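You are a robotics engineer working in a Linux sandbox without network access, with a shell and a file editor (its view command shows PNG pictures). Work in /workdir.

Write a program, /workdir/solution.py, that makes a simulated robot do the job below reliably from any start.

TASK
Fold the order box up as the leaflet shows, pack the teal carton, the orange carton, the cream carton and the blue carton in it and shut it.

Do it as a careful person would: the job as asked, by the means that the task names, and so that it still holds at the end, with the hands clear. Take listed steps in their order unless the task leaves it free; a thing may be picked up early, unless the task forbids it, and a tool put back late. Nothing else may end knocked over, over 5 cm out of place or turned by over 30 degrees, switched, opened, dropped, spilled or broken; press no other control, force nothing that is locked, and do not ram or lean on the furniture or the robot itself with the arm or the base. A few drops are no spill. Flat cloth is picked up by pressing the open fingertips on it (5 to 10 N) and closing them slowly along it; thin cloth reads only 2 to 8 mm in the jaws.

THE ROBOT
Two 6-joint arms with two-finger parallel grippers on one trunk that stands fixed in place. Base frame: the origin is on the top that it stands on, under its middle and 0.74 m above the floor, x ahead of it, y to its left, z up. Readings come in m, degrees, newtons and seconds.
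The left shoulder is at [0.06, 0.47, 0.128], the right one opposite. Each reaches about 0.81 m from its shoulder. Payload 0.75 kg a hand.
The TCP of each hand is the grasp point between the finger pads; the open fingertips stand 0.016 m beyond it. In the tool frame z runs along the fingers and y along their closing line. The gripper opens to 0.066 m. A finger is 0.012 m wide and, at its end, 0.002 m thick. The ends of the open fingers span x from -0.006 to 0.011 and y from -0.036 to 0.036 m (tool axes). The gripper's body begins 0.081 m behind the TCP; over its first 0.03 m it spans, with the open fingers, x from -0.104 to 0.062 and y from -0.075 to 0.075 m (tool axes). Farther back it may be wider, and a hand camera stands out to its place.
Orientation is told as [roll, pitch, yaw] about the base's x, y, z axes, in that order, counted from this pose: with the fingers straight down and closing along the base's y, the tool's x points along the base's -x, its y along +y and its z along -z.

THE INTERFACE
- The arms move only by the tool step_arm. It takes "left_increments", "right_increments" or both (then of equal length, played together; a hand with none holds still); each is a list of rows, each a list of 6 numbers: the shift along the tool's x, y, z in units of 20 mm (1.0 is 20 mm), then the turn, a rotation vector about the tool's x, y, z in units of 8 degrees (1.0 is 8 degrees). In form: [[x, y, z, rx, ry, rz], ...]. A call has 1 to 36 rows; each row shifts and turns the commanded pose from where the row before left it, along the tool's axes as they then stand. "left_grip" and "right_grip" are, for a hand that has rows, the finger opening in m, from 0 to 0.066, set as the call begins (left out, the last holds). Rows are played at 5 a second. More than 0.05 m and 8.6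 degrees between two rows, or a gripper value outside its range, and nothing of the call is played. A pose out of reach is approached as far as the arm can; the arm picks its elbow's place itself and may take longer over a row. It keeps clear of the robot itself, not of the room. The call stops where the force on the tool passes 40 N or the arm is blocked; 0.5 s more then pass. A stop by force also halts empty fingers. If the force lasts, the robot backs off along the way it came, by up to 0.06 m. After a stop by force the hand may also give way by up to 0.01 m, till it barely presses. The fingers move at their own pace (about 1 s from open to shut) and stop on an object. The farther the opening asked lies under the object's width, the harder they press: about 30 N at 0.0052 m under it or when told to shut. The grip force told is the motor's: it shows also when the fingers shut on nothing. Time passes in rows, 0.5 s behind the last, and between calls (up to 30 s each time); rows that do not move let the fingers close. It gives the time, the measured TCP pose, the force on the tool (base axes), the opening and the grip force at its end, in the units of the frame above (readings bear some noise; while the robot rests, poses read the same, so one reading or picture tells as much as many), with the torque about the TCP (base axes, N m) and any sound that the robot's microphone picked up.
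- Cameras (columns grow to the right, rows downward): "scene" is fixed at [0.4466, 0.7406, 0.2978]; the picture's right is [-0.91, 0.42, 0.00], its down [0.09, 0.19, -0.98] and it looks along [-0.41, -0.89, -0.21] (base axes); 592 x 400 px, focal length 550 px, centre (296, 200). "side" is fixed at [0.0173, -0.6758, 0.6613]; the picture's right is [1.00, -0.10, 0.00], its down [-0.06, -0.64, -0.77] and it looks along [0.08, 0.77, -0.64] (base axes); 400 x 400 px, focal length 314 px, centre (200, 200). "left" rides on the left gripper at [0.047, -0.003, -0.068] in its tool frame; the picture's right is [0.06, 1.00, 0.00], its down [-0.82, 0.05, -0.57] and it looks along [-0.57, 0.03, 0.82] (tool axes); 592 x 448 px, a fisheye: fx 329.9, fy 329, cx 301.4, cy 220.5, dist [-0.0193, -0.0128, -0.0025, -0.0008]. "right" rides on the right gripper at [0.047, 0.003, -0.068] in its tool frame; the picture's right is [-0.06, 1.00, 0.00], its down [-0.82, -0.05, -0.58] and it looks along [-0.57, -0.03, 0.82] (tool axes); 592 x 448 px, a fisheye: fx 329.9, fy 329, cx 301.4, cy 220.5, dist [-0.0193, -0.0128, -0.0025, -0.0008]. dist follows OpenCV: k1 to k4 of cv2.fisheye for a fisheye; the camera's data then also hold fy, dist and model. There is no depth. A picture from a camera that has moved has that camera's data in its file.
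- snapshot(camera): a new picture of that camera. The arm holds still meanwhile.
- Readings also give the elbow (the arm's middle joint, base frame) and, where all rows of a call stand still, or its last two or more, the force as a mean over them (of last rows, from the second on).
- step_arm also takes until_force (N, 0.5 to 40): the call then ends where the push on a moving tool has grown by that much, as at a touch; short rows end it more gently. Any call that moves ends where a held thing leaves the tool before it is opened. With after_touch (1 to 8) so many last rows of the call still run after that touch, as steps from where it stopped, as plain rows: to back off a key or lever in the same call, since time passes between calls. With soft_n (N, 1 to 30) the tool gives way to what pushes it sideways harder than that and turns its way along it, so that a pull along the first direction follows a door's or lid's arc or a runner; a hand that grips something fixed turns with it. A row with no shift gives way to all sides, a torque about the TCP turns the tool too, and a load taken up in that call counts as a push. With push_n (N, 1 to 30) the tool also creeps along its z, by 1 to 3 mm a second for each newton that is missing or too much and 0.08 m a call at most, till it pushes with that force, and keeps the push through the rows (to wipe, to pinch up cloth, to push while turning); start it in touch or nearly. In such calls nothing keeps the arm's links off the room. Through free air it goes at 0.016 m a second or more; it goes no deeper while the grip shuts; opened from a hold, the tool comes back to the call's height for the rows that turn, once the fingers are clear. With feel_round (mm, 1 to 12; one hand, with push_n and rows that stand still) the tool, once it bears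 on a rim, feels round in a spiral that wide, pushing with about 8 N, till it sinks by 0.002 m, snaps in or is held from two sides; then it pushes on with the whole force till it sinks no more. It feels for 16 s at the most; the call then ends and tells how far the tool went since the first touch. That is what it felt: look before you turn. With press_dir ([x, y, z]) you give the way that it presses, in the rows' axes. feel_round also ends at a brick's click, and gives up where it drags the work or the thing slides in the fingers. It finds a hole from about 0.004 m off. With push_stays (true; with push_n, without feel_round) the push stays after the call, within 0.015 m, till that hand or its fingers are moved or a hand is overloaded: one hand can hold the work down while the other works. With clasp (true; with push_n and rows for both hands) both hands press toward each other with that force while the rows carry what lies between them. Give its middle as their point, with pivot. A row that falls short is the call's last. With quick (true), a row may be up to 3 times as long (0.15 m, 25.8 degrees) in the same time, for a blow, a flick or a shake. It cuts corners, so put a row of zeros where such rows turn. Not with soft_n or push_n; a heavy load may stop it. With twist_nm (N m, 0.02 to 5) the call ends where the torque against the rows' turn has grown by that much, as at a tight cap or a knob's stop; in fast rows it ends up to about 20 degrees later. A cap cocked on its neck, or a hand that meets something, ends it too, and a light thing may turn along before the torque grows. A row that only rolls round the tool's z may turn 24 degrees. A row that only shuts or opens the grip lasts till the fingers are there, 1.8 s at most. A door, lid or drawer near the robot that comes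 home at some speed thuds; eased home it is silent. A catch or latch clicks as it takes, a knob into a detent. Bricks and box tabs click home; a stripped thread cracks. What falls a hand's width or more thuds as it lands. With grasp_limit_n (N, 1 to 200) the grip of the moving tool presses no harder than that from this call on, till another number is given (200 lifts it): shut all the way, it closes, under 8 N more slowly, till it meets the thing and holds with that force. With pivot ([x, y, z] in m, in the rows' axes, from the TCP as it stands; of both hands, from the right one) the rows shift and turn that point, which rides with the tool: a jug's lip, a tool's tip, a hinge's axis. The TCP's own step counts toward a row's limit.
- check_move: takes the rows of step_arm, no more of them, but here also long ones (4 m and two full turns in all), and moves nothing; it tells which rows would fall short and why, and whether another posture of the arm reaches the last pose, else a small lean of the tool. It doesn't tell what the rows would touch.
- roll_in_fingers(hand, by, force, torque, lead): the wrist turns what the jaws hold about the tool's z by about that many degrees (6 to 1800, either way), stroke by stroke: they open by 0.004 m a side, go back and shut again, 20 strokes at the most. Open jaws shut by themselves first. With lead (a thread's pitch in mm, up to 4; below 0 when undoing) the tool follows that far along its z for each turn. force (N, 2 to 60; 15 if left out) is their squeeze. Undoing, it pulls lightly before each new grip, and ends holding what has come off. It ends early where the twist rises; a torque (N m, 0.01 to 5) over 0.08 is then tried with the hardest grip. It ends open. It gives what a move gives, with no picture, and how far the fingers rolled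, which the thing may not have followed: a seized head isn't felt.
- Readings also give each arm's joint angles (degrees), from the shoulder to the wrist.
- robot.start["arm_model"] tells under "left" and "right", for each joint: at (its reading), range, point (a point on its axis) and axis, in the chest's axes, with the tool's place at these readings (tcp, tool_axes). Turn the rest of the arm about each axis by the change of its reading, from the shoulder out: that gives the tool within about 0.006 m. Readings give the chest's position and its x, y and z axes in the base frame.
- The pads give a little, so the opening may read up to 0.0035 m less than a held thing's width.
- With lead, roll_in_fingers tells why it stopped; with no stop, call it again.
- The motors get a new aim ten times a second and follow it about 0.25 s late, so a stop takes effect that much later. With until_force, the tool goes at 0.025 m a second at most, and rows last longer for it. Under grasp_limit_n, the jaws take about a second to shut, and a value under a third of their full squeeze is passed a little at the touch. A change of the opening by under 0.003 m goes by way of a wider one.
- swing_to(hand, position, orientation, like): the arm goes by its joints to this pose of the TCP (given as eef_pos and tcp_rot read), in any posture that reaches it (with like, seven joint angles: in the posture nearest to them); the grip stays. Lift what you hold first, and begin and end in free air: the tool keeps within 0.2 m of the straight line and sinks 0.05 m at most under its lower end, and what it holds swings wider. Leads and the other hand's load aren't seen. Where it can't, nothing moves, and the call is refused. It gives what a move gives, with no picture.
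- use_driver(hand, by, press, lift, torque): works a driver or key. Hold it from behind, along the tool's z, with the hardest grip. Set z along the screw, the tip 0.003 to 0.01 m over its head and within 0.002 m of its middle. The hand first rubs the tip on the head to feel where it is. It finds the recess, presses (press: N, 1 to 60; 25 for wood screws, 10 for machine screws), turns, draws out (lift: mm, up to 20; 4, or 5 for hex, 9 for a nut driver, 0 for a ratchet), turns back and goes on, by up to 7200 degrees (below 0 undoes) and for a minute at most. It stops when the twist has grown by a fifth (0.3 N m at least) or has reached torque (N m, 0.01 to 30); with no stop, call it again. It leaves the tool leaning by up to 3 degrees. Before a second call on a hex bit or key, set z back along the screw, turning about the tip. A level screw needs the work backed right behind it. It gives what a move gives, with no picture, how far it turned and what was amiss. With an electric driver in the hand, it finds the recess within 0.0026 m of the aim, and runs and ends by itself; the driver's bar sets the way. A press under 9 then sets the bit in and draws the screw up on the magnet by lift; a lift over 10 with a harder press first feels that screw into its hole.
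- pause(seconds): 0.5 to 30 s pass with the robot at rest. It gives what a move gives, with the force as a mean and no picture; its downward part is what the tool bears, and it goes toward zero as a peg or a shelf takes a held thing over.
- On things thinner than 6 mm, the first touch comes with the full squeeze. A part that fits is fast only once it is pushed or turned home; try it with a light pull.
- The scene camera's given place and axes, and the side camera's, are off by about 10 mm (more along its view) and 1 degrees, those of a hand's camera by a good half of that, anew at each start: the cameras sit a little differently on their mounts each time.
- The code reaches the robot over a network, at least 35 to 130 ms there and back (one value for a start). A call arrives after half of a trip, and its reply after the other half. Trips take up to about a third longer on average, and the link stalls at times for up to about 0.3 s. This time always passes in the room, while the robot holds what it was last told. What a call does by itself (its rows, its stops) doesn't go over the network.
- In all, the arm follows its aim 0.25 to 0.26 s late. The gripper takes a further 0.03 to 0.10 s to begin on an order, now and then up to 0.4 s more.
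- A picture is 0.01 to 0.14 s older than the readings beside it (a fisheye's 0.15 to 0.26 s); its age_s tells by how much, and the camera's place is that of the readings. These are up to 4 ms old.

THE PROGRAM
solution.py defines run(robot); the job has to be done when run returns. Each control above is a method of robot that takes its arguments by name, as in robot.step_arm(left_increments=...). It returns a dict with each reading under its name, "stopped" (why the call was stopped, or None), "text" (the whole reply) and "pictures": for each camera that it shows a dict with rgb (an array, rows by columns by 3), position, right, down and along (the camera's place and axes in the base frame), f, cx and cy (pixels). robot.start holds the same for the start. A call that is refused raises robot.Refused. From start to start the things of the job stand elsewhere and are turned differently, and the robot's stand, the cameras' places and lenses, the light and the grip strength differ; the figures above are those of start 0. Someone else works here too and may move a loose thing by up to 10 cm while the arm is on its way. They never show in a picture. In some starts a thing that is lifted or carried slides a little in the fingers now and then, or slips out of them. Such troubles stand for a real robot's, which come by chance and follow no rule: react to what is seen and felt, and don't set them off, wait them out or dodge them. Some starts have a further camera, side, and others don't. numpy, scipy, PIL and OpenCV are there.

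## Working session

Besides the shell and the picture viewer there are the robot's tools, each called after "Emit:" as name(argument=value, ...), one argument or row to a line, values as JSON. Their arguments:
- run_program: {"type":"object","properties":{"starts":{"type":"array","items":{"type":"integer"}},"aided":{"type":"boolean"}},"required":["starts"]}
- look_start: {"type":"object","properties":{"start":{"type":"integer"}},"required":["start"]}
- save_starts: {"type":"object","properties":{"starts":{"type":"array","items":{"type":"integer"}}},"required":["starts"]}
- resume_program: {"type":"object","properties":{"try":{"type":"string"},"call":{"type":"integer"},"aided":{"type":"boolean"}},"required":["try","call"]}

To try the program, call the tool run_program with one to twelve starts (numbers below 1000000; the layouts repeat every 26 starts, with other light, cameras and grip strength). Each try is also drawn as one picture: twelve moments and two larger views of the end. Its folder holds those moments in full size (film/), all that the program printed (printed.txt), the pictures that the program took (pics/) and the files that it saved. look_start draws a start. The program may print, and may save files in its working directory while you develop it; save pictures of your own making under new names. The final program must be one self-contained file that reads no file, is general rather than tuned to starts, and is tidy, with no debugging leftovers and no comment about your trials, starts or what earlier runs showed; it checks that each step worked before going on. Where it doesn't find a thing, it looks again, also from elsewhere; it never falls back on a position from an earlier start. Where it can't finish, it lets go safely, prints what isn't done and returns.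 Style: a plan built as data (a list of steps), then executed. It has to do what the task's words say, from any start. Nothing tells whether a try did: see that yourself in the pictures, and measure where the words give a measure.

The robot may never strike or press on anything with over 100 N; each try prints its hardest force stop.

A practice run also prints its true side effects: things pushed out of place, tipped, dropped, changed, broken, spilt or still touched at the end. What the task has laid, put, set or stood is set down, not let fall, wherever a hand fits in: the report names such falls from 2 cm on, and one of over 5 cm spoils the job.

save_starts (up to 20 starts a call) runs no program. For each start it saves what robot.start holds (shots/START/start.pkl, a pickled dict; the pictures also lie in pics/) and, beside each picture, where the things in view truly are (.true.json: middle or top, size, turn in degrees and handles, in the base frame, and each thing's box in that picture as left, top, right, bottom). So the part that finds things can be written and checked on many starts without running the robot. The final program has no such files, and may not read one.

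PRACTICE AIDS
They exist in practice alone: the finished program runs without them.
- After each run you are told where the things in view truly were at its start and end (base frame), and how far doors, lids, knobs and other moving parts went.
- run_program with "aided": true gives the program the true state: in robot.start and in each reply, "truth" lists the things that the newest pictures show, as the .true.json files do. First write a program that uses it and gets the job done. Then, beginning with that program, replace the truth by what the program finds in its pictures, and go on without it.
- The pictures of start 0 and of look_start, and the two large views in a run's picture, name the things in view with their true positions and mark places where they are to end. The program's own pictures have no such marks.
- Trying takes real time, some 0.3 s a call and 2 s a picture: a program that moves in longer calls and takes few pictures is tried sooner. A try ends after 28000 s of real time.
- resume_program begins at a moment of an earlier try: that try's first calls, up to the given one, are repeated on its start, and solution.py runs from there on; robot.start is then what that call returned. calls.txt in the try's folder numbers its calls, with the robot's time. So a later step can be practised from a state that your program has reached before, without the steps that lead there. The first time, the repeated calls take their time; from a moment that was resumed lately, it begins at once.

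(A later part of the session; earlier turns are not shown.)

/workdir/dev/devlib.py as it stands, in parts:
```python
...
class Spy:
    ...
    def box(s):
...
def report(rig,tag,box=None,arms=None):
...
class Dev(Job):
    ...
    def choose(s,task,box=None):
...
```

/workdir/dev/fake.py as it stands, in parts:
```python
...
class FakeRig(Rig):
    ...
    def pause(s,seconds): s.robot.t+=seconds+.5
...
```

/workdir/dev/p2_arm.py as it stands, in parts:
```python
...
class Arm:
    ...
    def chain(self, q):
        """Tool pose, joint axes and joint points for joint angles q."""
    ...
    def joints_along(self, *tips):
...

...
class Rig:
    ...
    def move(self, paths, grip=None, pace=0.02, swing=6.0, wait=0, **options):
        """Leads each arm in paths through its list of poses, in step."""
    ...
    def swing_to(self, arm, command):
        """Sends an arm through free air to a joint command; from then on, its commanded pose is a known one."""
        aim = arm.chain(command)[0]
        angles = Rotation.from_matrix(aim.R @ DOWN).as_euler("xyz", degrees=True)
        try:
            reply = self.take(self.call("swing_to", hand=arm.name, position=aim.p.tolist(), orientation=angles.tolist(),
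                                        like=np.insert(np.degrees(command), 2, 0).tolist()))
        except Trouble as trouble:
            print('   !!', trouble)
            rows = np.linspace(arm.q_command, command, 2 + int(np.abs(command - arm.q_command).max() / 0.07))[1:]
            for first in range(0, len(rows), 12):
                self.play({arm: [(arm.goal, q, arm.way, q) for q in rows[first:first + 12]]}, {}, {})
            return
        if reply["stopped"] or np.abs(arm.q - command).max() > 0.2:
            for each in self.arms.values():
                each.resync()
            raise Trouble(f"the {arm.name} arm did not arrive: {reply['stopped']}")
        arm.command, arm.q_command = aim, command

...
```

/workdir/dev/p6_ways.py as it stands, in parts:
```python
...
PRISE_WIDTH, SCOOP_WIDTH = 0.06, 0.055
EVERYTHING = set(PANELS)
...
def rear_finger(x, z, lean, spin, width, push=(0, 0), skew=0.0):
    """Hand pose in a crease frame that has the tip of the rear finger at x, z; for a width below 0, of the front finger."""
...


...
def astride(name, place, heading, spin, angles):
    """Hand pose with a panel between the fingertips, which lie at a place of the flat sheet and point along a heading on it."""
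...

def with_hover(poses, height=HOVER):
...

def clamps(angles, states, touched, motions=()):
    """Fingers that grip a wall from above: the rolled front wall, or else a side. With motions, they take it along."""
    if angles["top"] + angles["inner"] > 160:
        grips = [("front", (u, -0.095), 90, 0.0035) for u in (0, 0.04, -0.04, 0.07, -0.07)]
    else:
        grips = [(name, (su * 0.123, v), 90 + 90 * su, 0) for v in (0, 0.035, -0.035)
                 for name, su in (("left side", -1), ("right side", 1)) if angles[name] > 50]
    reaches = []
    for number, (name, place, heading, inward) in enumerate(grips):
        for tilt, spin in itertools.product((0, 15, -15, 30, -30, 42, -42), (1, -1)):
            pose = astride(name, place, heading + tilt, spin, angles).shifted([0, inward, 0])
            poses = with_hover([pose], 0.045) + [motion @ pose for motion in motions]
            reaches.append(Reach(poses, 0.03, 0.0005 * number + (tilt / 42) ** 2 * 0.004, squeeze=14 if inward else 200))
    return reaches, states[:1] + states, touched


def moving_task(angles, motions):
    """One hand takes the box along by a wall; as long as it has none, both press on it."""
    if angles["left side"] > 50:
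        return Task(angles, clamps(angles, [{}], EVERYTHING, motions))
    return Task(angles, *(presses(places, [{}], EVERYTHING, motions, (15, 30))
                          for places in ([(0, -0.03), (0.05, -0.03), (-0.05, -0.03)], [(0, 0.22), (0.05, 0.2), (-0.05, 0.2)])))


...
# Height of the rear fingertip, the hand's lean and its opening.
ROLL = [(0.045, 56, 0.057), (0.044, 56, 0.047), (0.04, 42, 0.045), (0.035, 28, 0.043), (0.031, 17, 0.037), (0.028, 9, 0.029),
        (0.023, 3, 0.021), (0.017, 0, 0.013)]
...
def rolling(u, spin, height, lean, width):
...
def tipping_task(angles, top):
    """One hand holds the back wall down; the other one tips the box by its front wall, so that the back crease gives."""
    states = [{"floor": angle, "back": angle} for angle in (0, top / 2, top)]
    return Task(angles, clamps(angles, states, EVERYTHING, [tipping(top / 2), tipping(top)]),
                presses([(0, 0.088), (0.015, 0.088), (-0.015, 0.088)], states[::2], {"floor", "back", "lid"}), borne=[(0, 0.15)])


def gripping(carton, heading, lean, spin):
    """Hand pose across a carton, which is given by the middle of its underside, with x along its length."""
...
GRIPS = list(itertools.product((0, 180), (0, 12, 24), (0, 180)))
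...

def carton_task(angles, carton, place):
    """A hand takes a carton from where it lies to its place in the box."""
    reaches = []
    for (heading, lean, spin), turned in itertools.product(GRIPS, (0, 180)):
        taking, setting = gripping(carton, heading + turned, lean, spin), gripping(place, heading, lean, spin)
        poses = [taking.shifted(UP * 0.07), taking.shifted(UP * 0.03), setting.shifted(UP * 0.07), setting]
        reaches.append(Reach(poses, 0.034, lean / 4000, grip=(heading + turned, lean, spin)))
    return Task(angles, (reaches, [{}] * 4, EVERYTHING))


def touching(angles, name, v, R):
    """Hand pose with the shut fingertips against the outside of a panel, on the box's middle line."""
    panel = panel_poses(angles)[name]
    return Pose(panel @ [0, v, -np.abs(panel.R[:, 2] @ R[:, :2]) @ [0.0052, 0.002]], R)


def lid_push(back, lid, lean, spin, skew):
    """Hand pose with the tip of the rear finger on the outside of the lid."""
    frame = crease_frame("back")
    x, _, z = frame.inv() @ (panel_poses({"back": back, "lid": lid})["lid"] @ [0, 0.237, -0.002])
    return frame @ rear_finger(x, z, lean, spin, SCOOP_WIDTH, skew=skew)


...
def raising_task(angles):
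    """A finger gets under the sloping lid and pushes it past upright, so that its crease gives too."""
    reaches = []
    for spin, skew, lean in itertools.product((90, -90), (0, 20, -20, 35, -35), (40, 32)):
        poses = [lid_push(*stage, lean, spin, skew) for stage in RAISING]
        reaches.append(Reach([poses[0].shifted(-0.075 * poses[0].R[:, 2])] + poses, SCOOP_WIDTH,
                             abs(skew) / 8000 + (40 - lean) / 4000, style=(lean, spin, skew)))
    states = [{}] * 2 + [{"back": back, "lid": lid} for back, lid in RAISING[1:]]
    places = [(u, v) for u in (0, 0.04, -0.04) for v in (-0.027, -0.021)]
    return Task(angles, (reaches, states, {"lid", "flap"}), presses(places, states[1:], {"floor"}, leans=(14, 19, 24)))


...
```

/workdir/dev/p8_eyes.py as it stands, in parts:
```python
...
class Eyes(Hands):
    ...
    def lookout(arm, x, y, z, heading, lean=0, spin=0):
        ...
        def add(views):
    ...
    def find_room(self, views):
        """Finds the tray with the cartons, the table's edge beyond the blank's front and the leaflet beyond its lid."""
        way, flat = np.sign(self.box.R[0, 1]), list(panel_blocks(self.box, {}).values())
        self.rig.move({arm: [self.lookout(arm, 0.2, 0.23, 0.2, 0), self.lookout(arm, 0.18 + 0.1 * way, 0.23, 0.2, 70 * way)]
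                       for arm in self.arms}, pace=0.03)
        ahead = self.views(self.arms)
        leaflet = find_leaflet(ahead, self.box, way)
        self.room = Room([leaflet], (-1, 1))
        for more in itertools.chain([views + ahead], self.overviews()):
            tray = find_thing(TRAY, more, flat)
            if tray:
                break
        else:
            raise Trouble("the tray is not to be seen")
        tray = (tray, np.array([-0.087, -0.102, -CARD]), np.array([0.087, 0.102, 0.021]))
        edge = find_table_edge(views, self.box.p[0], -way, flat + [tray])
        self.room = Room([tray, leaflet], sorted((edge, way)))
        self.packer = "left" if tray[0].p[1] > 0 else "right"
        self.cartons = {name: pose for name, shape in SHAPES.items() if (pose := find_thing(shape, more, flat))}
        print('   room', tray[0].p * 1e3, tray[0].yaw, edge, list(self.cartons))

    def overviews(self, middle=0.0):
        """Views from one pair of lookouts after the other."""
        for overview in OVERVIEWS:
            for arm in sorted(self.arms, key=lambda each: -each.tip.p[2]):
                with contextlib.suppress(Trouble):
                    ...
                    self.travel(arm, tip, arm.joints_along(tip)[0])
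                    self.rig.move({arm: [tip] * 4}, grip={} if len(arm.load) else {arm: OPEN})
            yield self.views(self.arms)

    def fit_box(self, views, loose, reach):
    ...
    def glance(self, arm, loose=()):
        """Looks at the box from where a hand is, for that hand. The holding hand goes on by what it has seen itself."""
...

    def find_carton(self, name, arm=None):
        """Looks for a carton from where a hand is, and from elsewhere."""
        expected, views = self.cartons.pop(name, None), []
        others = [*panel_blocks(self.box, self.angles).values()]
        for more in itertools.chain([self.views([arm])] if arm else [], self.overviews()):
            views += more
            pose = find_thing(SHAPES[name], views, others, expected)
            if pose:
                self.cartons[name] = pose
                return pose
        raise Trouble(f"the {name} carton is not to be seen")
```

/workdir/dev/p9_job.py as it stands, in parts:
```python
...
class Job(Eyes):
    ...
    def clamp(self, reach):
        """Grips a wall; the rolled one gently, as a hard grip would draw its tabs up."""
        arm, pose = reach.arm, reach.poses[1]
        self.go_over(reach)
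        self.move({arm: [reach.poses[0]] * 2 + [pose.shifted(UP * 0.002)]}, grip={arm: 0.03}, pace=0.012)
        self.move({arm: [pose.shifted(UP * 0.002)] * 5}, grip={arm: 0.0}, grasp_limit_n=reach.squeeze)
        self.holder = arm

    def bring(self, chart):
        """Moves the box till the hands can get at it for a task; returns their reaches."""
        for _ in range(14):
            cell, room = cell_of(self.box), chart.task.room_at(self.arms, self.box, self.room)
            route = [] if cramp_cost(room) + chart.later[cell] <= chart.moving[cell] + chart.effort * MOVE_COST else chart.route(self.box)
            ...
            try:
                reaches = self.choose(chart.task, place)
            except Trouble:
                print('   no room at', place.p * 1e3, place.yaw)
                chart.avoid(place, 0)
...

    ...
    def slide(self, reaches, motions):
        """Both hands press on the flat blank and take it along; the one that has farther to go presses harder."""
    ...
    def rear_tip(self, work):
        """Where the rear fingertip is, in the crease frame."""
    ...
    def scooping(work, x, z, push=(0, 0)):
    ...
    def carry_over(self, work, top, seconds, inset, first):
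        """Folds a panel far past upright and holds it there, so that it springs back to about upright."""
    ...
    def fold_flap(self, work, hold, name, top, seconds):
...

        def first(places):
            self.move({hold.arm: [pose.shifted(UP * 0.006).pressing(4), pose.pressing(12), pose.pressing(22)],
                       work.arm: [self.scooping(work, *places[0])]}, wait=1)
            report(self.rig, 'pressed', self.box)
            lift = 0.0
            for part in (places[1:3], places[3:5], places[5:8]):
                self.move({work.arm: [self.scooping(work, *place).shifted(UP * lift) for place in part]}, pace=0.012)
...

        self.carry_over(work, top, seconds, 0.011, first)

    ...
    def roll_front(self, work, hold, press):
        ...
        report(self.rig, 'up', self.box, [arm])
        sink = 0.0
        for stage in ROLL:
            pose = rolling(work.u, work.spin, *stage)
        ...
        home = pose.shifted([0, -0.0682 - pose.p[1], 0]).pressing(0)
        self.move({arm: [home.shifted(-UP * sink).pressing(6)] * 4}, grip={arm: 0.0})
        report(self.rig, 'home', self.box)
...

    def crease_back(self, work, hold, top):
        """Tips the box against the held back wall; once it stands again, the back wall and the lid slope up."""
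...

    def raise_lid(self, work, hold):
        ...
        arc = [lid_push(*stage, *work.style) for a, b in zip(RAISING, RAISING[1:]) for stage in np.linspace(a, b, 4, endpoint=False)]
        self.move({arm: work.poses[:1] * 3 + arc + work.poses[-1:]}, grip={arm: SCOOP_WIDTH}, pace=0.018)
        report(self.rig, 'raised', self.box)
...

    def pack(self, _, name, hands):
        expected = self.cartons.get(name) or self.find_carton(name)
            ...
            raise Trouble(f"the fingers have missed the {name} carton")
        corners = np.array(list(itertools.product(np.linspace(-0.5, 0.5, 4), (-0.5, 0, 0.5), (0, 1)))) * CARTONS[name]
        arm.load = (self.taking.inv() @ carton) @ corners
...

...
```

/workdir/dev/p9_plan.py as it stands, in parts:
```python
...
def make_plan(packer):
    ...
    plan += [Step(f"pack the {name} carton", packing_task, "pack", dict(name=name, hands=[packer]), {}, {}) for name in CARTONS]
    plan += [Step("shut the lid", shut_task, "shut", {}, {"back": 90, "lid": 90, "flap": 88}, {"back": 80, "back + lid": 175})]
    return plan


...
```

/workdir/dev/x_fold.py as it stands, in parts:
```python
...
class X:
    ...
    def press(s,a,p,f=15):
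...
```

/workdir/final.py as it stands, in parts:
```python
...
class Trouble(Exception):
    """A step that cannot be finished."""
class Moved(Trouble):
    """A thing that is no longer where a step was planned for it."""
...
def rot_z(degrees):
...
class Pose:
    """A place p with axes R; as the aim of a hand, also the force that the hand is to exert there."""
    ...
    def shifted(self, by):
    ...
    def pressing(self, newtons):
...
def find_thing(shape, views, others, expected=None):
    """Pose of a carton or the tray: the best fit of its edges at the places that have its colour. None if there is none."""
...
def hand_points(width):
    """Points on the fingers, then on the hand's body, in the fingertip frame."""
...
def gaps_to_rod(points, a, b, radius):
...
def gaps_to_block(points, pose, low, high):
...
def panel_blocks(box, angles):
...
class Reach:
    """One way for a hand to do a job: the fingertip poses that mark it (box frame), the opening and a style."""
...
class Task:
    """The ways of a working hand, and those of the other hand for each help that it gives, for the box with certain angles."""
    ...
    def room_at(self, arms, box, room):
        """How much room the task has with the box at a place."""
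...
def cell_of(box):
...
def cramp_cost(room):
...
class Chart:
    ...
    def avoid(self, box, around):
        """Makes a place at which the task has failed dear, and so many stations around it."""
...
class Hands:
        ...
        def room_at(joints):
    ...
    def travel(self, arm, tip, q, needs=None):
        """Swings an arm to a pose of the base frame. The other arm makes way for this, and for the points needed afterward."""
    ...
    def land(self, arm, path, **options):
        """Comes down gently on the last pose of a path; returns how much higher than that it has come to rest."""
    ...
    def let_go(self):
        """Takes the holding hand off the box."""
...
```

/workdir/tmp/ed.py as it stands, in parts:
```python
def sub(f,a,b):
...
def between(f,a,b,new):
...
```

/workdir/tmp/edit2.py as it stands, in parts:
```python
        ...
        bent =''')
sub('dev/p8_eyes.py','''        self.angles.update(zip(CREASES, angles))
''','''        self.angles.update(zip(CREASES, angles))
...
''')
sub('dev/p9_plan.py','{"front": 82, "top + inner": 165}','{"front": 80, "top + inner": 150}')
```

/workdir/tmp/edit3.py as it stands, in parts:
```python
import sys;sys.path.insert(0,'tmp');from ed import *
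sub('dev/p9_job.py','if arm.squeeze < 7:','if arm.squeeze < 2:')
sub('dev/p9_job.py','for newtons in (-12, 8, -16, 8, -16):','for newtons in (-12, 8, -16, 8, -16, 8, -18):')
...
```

```bash
cd /workdir; cp -r dev old/dev_ctx15_$(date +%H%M) 2>/dev/null; python3 - <<'E'
import sys;sys.path.insert(0,'tmp')
from ed import *
# swing split
sub('dev/p2_arm.py','''        """Sends an arm through free air to a joint command; from then on, its commanded pose is a known one."""
''','''        """Sends an arm through free air to a joint command; from then on, its commanded pose is a known one.

        A wide swing is sent in parts, since the robot would pick a way of its own for it."""
        joints = np.linspace(arm.q, command, 9)
        way = np.array([arm.chain(q)[0].p for q in joints])
        if gaps_to_rod(way, way[0], way[-1] + 1e-6, 0.14).max() > 0 or way[:, 2].min() < way[[0, -1], 2].min() - 0.035:
            self.swing_to(arm, max(joints[3:6], key=lambda q: abs(q[4])))
            return self.swing_to(arm, command)
''')
# clamps
between('dev/p6_ways.py','def clamps(','def moving_task','''def clamps(angles, states, touched, motions=()):
    """Fingers that grip a side from above. With motions, they take it along."""
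    grips = [(name, (su * 0.123, v), 90 + 90 * su) for v in (-0.02, 0.005, -0.04, 0.035)
             for name, su in (("left side", -1), ("right side", 1)) if angles[name] > 50]
    reaches = []
    for number, (name, place, heading) in enumerate(grips):
        for tilt, spin in itertools.product((0, 15, -15, 30, -30, 42, -42), (1, -1)):
            pose = astride(name, place, heading + tilt, spin, angles)
            poses = with_hover([pose], 0.045) + [motion @ pose for motion in motions]
            reaches.append(Reach(poses, 0.03, 0.0005 * number + (tilt / 42) ** 2 * 0.004))
    return reaches, states[:1] + states, touched


''')
sub('dev/p6_ways.py','"""One hand takes the box along by a wall; as long','"""One hand takes the box along by a side; as long')
sub('dev/p6_ways.py','tips the box by its front wall, so','tips the box by a side, so')
sub('dev/p9_job.py','''        """Grips a wall; the rolled one gently, as a hard grip would draw its tabs up."""
''','''        """Grips a side."""
''')
sub('dev/p9_job.py','grip={arm: 0.0}, grasp_limit_n=reach.squeeze)','grip={arm: 0.0})')
# raising
sub('dev/p6_ways.py','return frame @ rear_finger(x, z, lean, spin, SCOOP_WIDTH, skew=skew)','return frame @ rear_finger(x, z, lean, spin, OPEN, skew=skew)')
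sub('dev/p6_ways.py','''poses[0].R[:, 2])] + poses, SCOOP_WIDTH,''','''poses[0].R[:, 2])] + poses, OPEN,''')
sub('dev/p9_job.py','work.poses[-1:]}, grip={arm: SCOOP_WIDTH}, pace=0.018)','work.poses[-1:]}, grip={arm: OPEN}, pace=0.018)')
# roll
sub('dev/p6_ways.py','(0.044, 56, 0.047), (0.04, 42, 0.045), (0.035, 28, 0.043)','(0.044, 56, 0.044), (0.04, 42, 0.044), (0.035, 28, 0.044)')
between('dev/p9_job.py','        sink = 0.0\n        for stage in ROLL:','    def crease_back','''        sink, opening = 0.0, OPEN
        for height, lean, width in ROLL:
            pose = rolling(work.u, work.spin, height, lean, width)
            self.move({arm: [pose.shifted(-UP * sink)]}, grip={arm: width} if width < opening else {}, pace=0.007)
            report(self.rig, f'roll {height, lean, width}', self.box, [arm])
            if arm.squeeze > np.interp(lean, [10, 25, 50], [40, 9, 3.5]) or arm.width > width + 0.01:
                raise Trouble("the fingers have caught the inner wall's edge")
            deeper = 0.7 * (arm.tip.p[2] - pose.p[2] - 0.003) if arm.force[2] < 22 else -0.004
            sink, opening = np.clip(sink + deeper, 0, 0.016), width
        home = pose.shifted([0, -0.0682 - pose.p[1], 0]).pressing(0)
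        self.move({arm: [home.shifted(-UP * sink).pressing(6)] * 4}, grip={arm: 0.0})
        report(self.rig, 'home', self.box)
        for newtons in (-12, 8, -16, 8, -20, 4, -24, 0, -27, 0, -27):
            if arm.width > 0.0105:
                self.move({arm: [home.pressing(newtons)] * 2 + [home]})
                report(self.rig, f'wiggle {newtons}', self.box)
        if not 0.006 < arm.width < 0.012:
            raise Trouble("the inner wall does not come up to the ears")
        self.move({arm: [home]}, grip={arm: 0.0}, grasp_limit_n=16)
        self.angles.update({"front": 90, "top": 60, "inner": 120, "left side": 90, "right side": 90})
        self.let_go()
        self.holder = arm
        self.press_home(press, home, clicks)

    def press_home(self, press, home, clicks):
        """Presses on the rolled wall till its tabs click, while the holding hand eases its pinch to let the inner wall slide."""
        arm = self.holder
        self.travel(press.arm, self.box @ press.poses[0], press.q[0])
        self.glance(press.arm, ["top", "inner"])
        landed = press.poses[1].shifted(UP * (self.land(press.arm, press.poses[1:]) - 0.002))
        top, low = landed, home.shifted(UP * -0.002).pressing(6)
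        report(self.rig, 'landed', self.box)
        self.move({press.arm: [top.pressing(27)], arm: [low]}, wait=1)
        report(self.rig, 'press', self.box)
        for limit in (10, 6):
            self.move({arm: [low] * 3}, grip={arm: 0.0}, grasp_limit_n=limit)
            report(self.rig, f'limit {limit}', self.box)
        if arm.squeeze > 10 and self.rig.clicks == clicks:
            self.move({arm: [low] * 5}, grip={arm: 0.008}, grasp_limit_n=16)
            report(self.rig, 'limit x', self.box)
        for aside in (-0.0025, 0.002, -0.0045, 0):
            if self.rig.clicks == clicks:
                above, top = top.shifted(UP * 0.004), landed.shifted([0, aside, 0])
                self.move({press.arm: [above, top.shifted(UP * 0.004), top.shifted(UP * -0.0015).pressing(29)]}, wait=3)
                report(self.rig, 'press', self.box)
        self.move({arm: [home] * 8, press.arm: [top.shifted(UP * -0.0015).pressing(29)]}, grip={arm: 0.055}, grasp_limit_n=200)
        report(self.rig, 'open', self.box)
        self.rig.pause(4)
        self.move({press.arm: [top, top.shifted(UP * 0.06)], arm: [home, home.shifted(UP * 0.07)]})
        self.holder = None

''')
# wings
between('dev/p9_job.py','            lift = 0.0\n            for part in','        self.carry_over(work, top, seconds, 0.011','''            lift, more, done = 0.0, 0.0, 1
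            for _ in range(10):
                self.move({work.arm: [led(*place, lift, more) for place in places[done:done + 2]]}, pace=0.012)
                behind, below = np.subtract(places[done + 1][:2], self.rear_tip(work)[::2])
                report(self.rig, f'first {lift*1e3:.0f},{more:.0f},{behind*1e3:.0f}', self.box)
                lift, more = np.clip(lift + 0.8 * (below - 0.001), 0, 0.009), np.clip(more + 900 * (behind - 0.002), 0, 10)
                done += 2 * (behind < 0.005)
                if done > 11:
                    break
            fading = np.linspace(0.7, 0, len(places) - done)
            self.move({work.arm: [led(*place, lift * k, more * k) for place, k in zip(places[done:], fading)]}, pace=0.012)

''')
sub('dev/p9_job.py','''        def first(places):
''','''        def led(x, z, push, lift, more):
            """The arm is soft: where it lags, it is led higher and pushes harder."""
            return self.scooping(work, x, z + lift, np.add(push, (more, 0)))

        def first(places):
''')
# bring
between('dev/p9_job.py','        for _ in range(14):\n            cell, room','            try:\n                reaches = self.choose(chart.task, place)','''        for count in range(14):
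            cell, room = cell_of(self.box), chart.task.room_at(self.arms, self.box, self.room)
            route = [] if cramp_cost(room) + chart.later[cell] <= chart.moving[cell] + chart.effort * MOVE_COST else chart.route(self.box)
            if route and np.all(np.less(self.box.gap(route[-1]), np.multiply((0.003, 1.2), count + 1))):  # as near as it gets
                if room <= TIGHT:
                    chart.avoid(route[-1], 0)
                    continue
                route = []
            place = route[-1] if route else self.box
''')
# cartons
between('dev/p6_ways.py','def carton_task(','def touching(','''def carton_task(angles, name, cartons):
    """A hand takes a carton from where it lies, between whatever is next to it, to its place in the box."""
    blocks = [*panel_blocks(Pose([0, 0, 0]), angles).values()]
    blocks += [block for other, pose in cartons.items() if other != name for block in SHAPES[other].blocks([pose])]
    reaches = []
    for grip, turned, along, spare in itertools.product(GRIPS, (0, 180), (0, 0.012, -0.012), (0.02, 0.01)):
        held, opening = Pose([along, 0, 0]) @ gripping(Pose([0, 0, 0], rot_z(turned)), *grip), CARTONS[name][1] + spare
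        taking, setting = cartons[name] @ held, PLACES[name] @ Pose([0, 0, 0], rot_z(turned)) @ held
        gap = min(gaps_to_block(taking @ hand_points(opening), *block).min() for block in blocks)
        if gap > 0.001:
            poses = [taking.shifted(UP * 0.07), taking.shifted(UP * 0.03), setting.shifted(UP * 0.07), setting]
            cost = grip[1] / 4000 + abs(along) / 2 + (0.02 - spare) / 2 + 3 * max(0.006 - gap, 0)
            reaches.append(Reach(poses, 0.034, cost, held=held, opening=opening))
    if not reaches:
        raise Trouble(f"the fingers do not fit round the {name} carton")
    return Task(angles, (reaches, [{}] * 4, EVERYTHING))


''')
between('dev/p9_job.py','    def pack(','        corners = ','''    def pack(self, _, name, **__):
        expected = self.find_carton(name)
        work, = self.choose(carton_task(self.angles, name, {other: self.box.inv() @ pose for other, pose in self.cartons.items()}))
        arm, above = work.arm, self.box @ work.poses[0]
        self.travel(arm, above, work.q[0], np.vstack(work.points))
        self.open_wide(arm)
        carton = self.find_carton(name, arm)
        if np.any(np.greater(expected.gap(carton), (0.012, 10))):
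            raise Moved(f"the {name} carton is not where it was")
        if arm.goal.gap(above)[0] > 0.01:
            self.travel(arm, above, work.q[0], np.vstack(work.points))
        self.taking = carton @ work.held
        self.rig.move({arm: [self.taking.shifted(UP * 0.04), self.taking]}, grip={arm: work.opening}, pace=0.015)
        report(self.rig, 'down', self.box, [arm])
        del self.cartons[name]
        if arm.tip.p[2] > self.taking.p[2] + 0.006:
            raise Moved(f"the fingers have come down on something at the {name} carton")
        self.rig.move({arm: [self.taking] * 5}, grip={arm: 0.0}, grasp_limit_n=18)
        report(self.rig, 'grip', self.box, [arm])
        if abs(arm.width + 0.001 - CARTONS[name][1]) > 0.005:
            raise Moved(f"the fingers have missed the {name} carton")
''')
sub('dev/p8_eyes.py','''        self.cartons = {name: pose for name, shape in SHAPES.items() if (pose := find_thing(shape, more, flat))}
        print('   room', tray[0].p * 1e3, tray[0].yaw, edge, list(self.cartons))
''','''        print('   room', tray[0].p * 1e3, tray[0].yaw, edge)
''')
sub('dev/p8_eyes.py','''                    self.rig.move({arm: [tip] * 4}, grip={} if len(arm.load) else {arm: OPEN})
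            yield self.views(self.arms)
''','''                    self.open_wide(arm)
            yield self.views(self.arms)

    def views_of_tray(self):
        """Views from one lookout above the tray after the other, then from farther off."""
        arm = self.rig.arms[self.packer]
        for heading in (0, 45, -45):
            with contextlib.suppress(Trouble):
                tip = self.lookout(arm, 0, 0, 0.12, heading)
                tip = tip.shifted(self.room.tray.p + 0.08 * tip.R[:, 0])
                self.travel(arm, tip, arm.joints_along(tip)[0], tip @ BODY)
                self.open_wide(arm)
                yield self.views([arm])
        yield from self.overviews()

    def open_wide(self, arm):
        """Takes empty fingers out of their camera's view."""
        if arm.width < OPEN - 0.004 and not len(arm.load):
            self.rig.move({arm: [arm.goal] * 3}, grip={arm: OPEN})
''')
between('dev/p8_eyes.py','    def find_carton(',None,'''    def find_carton(self, name, arm=None):
        """Looks for a carton from where a hand is, or else from above the tray, and then also for those that are yet to be packed."""
        expected, views = self.cartons.pop(name, None), []
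        others = [*panel_blocks(self.box, self.angles).values()]
        for more in itertools.chain([self.views([arm])] if arm else [], self.views_of_tray()):
            views += more
            pose = find_thing(SHAPES[name], views, others, expected)
            if pose:
                for other in [] if arm else list(CARTONS)[list(CARTONS).index(name) + 1:]:
                    self.cartons.pop(other, None)
                    if seen := find_thing(SHAPES[other], views, others):
                        self.cartons[other] = seen
                self.cartons[name] = pose
                return pose
        raise Trouble(f"the {name} carton is not to be seen")
''')
sub('dev/p9_plan.py','{"back": 80, "back + lid": 175}','{"front": 80, "back": 80, "back + lid": 175}')
E
grep -n "packer" dev/p*.py dev/fake.py | head; grep -n "self.cartons" dev/p*.py | cut -c1-170
```

```text
dev/p8_eyes.py:83:        self.packer = "left" if tray[0].p[1] > 0 else "right"
dev/p8_eyes.py:98:        arm = self.rig.arms[self.packer]
dev/p9_plan.py:8:def make_plan(packer):
dev/p9_plan.py:22:    plan += [Step(f"pack the {name} carton", packing_task, "pack", dict(name=name, hands=[packer]), {}, {}) for name in CARTONS]
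dev/p9_plan.py:44:        plan = make_plan(job.packer)
dev/p7_hands.py:15:        self.box, self.angles, self.cartons, self.room, self.holder = None, dict.fromkeys(PANELS, 0.0), {}, None, None
dev/p8_eyes.py:128:        cartons = [block for name, pose in self.cartons.items() for block in SHAPES[name].blocks([pose])]
dev/p8_eyes.py:166:        expected, views = self.cartons.pop(name, None), []
dev/p8_eyes.py:173:                    self.cartons.pop(other, None)
dev/p8_eyes.py:175:                        self.cartons[other] = seen
dev/p8_eyes.py:176:                self.cartons[name] = pose
dev/p9_job.py:342:        work, = self.choose(carton_task(self.angles, name, {other: self.box.inv() @ pose for other, pose in self.cartons.items()}))
dev/p9_job.py:354:        del self.cartons[name]
dev/p9_job.py:370:        self.cartons[name] = self.box @ PLACES[name]
dev/p9_job.py:453:            return name in self.cartons and np.all(np.abs(self.box.inv() @ self.cartons[name].p) < [0.08, 0.055, 0.03])
```

```bash
cd /workdir; ls; wc -l dev/p*_*.py; cat dev/fake.py; cat solution.py
```

```text
dev
final.py
old
pics
runs
shots
solution.py
start0
tmp
   115 dev/p1_base.py
   276 dev/p2_arm.py
   110 dev/p3_box.py
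   226 dev/p4_vision.py
   179 dev/p4b_edges.py
   256 dev/p5_room.py
   303 dev/p6_ways.py
   118 dev/p7_hands.py
   178 dev/p8_eyes.py
   491 dev/p9_job.py
    50 dev/p9_plan.py
    17 dev/probe_fit.py
    21 dev/probe_fit2.py
  2340 total
import sys; sys.path.insert(0,'/workdir/dev')
import devlib; from devlib import *
devlib.report=lambda *a,**k:None
class FakeRobot:
    class Refused(Exception): pass
    def __init__(s,n): s.start=pickle.load(open(f'/workdir/shots/{n}/start.pkl','rb'));s.n=0;s.t=0;s.truth={}
    def ang(s): return ''
class FakeRig(Rig):
    def take(s,r): pass
    def pause(s,seconds): s.robot.t+=seconds+.5
    def sync(s,a): pass
    def settle(s,a,q): a.q=q.copy()
    def play(s,plans,grip,options):
        n=len(next(iter(plans.values())));s.robot.t+=n*.2+.6;s.robot.n+=1;j=s.job
        for a in grip: a.width=.039 if options.get('grasp_limit_n')==18 else .009 if j.step.startswith('roll') and j.holder and .012<a.width<.014 else max(grip[a],0)
        worst={}
        for i in range(n):
            for a,p in plans.items():
                aim=a.chain(p[i][3])[0];d,t=a.command.gap(aim)
                if d>.05 or t>8.6: print('  ?? row too long',d,t)
                if np.abs(p[i][1]-a.q_goal).max()>.35: print('  ?? joint jump',np.degrees(p[i][1]-a.q_goal))
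                a.goal,a.q_goal,a.way,a.q_command=p[i];a.q=a.q_goal;a.command=aim;a.squeeze=2 if j.step.startswith('roll') and a.width>.02 else 8
            if i%2 and i<n-1: continue
            P=[j.points_of(a) for a in j.arms]
            g={'hands':gap_between(*P),'room':min(j.room.gaps(p).min() for p in P)}
            g={'hands':g['hands'],**{f'{a.name}{j.room.gaps(p).argmin()}@{np.round(p[j.room.gaps(p).argmin()],2)}':j.room.gaps(p).min() for a,p in zip(j.arms,P)}}
            for k,v in g.items(): worst[k]=min(worst.get(k,1),v)
        bad={k:round(v*1e3) for k,v in worst.items() if v<.007}
        if bad: print('  ?? gaps',s.robot.n,bad)
    def swing(s,a,tip,q):
        q=a.joints_for(tip,q,a.way);s.robot.t+=1.2+np.abs(q-a.q).max()*.6;s.robot.n+=1
        a.goal,a.q_goal,a.q=tip,q,q;a.command=a.chain(q)[0]
class Dry(Dev):
    def __init__(s,n,layout=None):
        s.n=n;r=FakeRobot(n);s.rig=FakeRig(r);s.rig.job=s;s.arms=list(s.rig.arms.values());s.angles=dict.fromkeys(PANELS,0.);s.holder=None;s.cartons={};s.kept={}
        from layouts import truth
        b=truth(n)['order box'];s.box=on_table(*b['centre'][:2],b['yaw']);way=np.sign(s.box.R[0,1]);s.room=room_for('A' if b['yaw']>0 else 'B',truth(n).get('picking tray'),way*(((s.box@box_points({}))[:,0]*way).max()+.02))
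        for a in s.arms: t=parking_place(a);s.rig.swing(a,t,a.joints_along(t)[0])
    def look(s,arms,loose=(),wanted=None): s.rig.pause(.5)
    def glance(s,arm,loose=()): s.rig.pause(.5)
    def save(s): pass
    def find_carton(s,name,arm=None):
        from layouts import truth
        t=truth(s.n)[name+' carton'];return s.cartons.setdefault(name,Pose([*t['centre'][:2],.004],rot_z(t['yaw'])))
    def prise_up(s,name,work,hold,**k):
        s.hold_down(hold,20);s.go_over(work);devlib.print=lambda *a:None;s.prise(work,**k);del devlib.print;s.angles[name]=10
    def say(s,tag): print('##',s.rig.robot.n,tag,f't={s.rig.robot.t:.0f} cpu={time.process_time():.0f}')

if __name__=='__main__':
    j=Dry(int(sys.argv[1]));plan=make_plan("left" if j.box.yaw>0 else "right");charts=cached_charts(j,'dry'+sys.argv[1],plan);print(sys.argv[1],'charts',time.process_time())
    itinerary(j,plan,charts)
    if len(sys.argv)>2: j.go(plan,charts);j.clear_hands()
    import resource;print('rss',resource.getrusage(0).ru_maxrss>>10)
import sys; sys.path.insert(0,'/workdir/dev')
import devlib
def run(robot):
    devlib.dev_run(robot)
```

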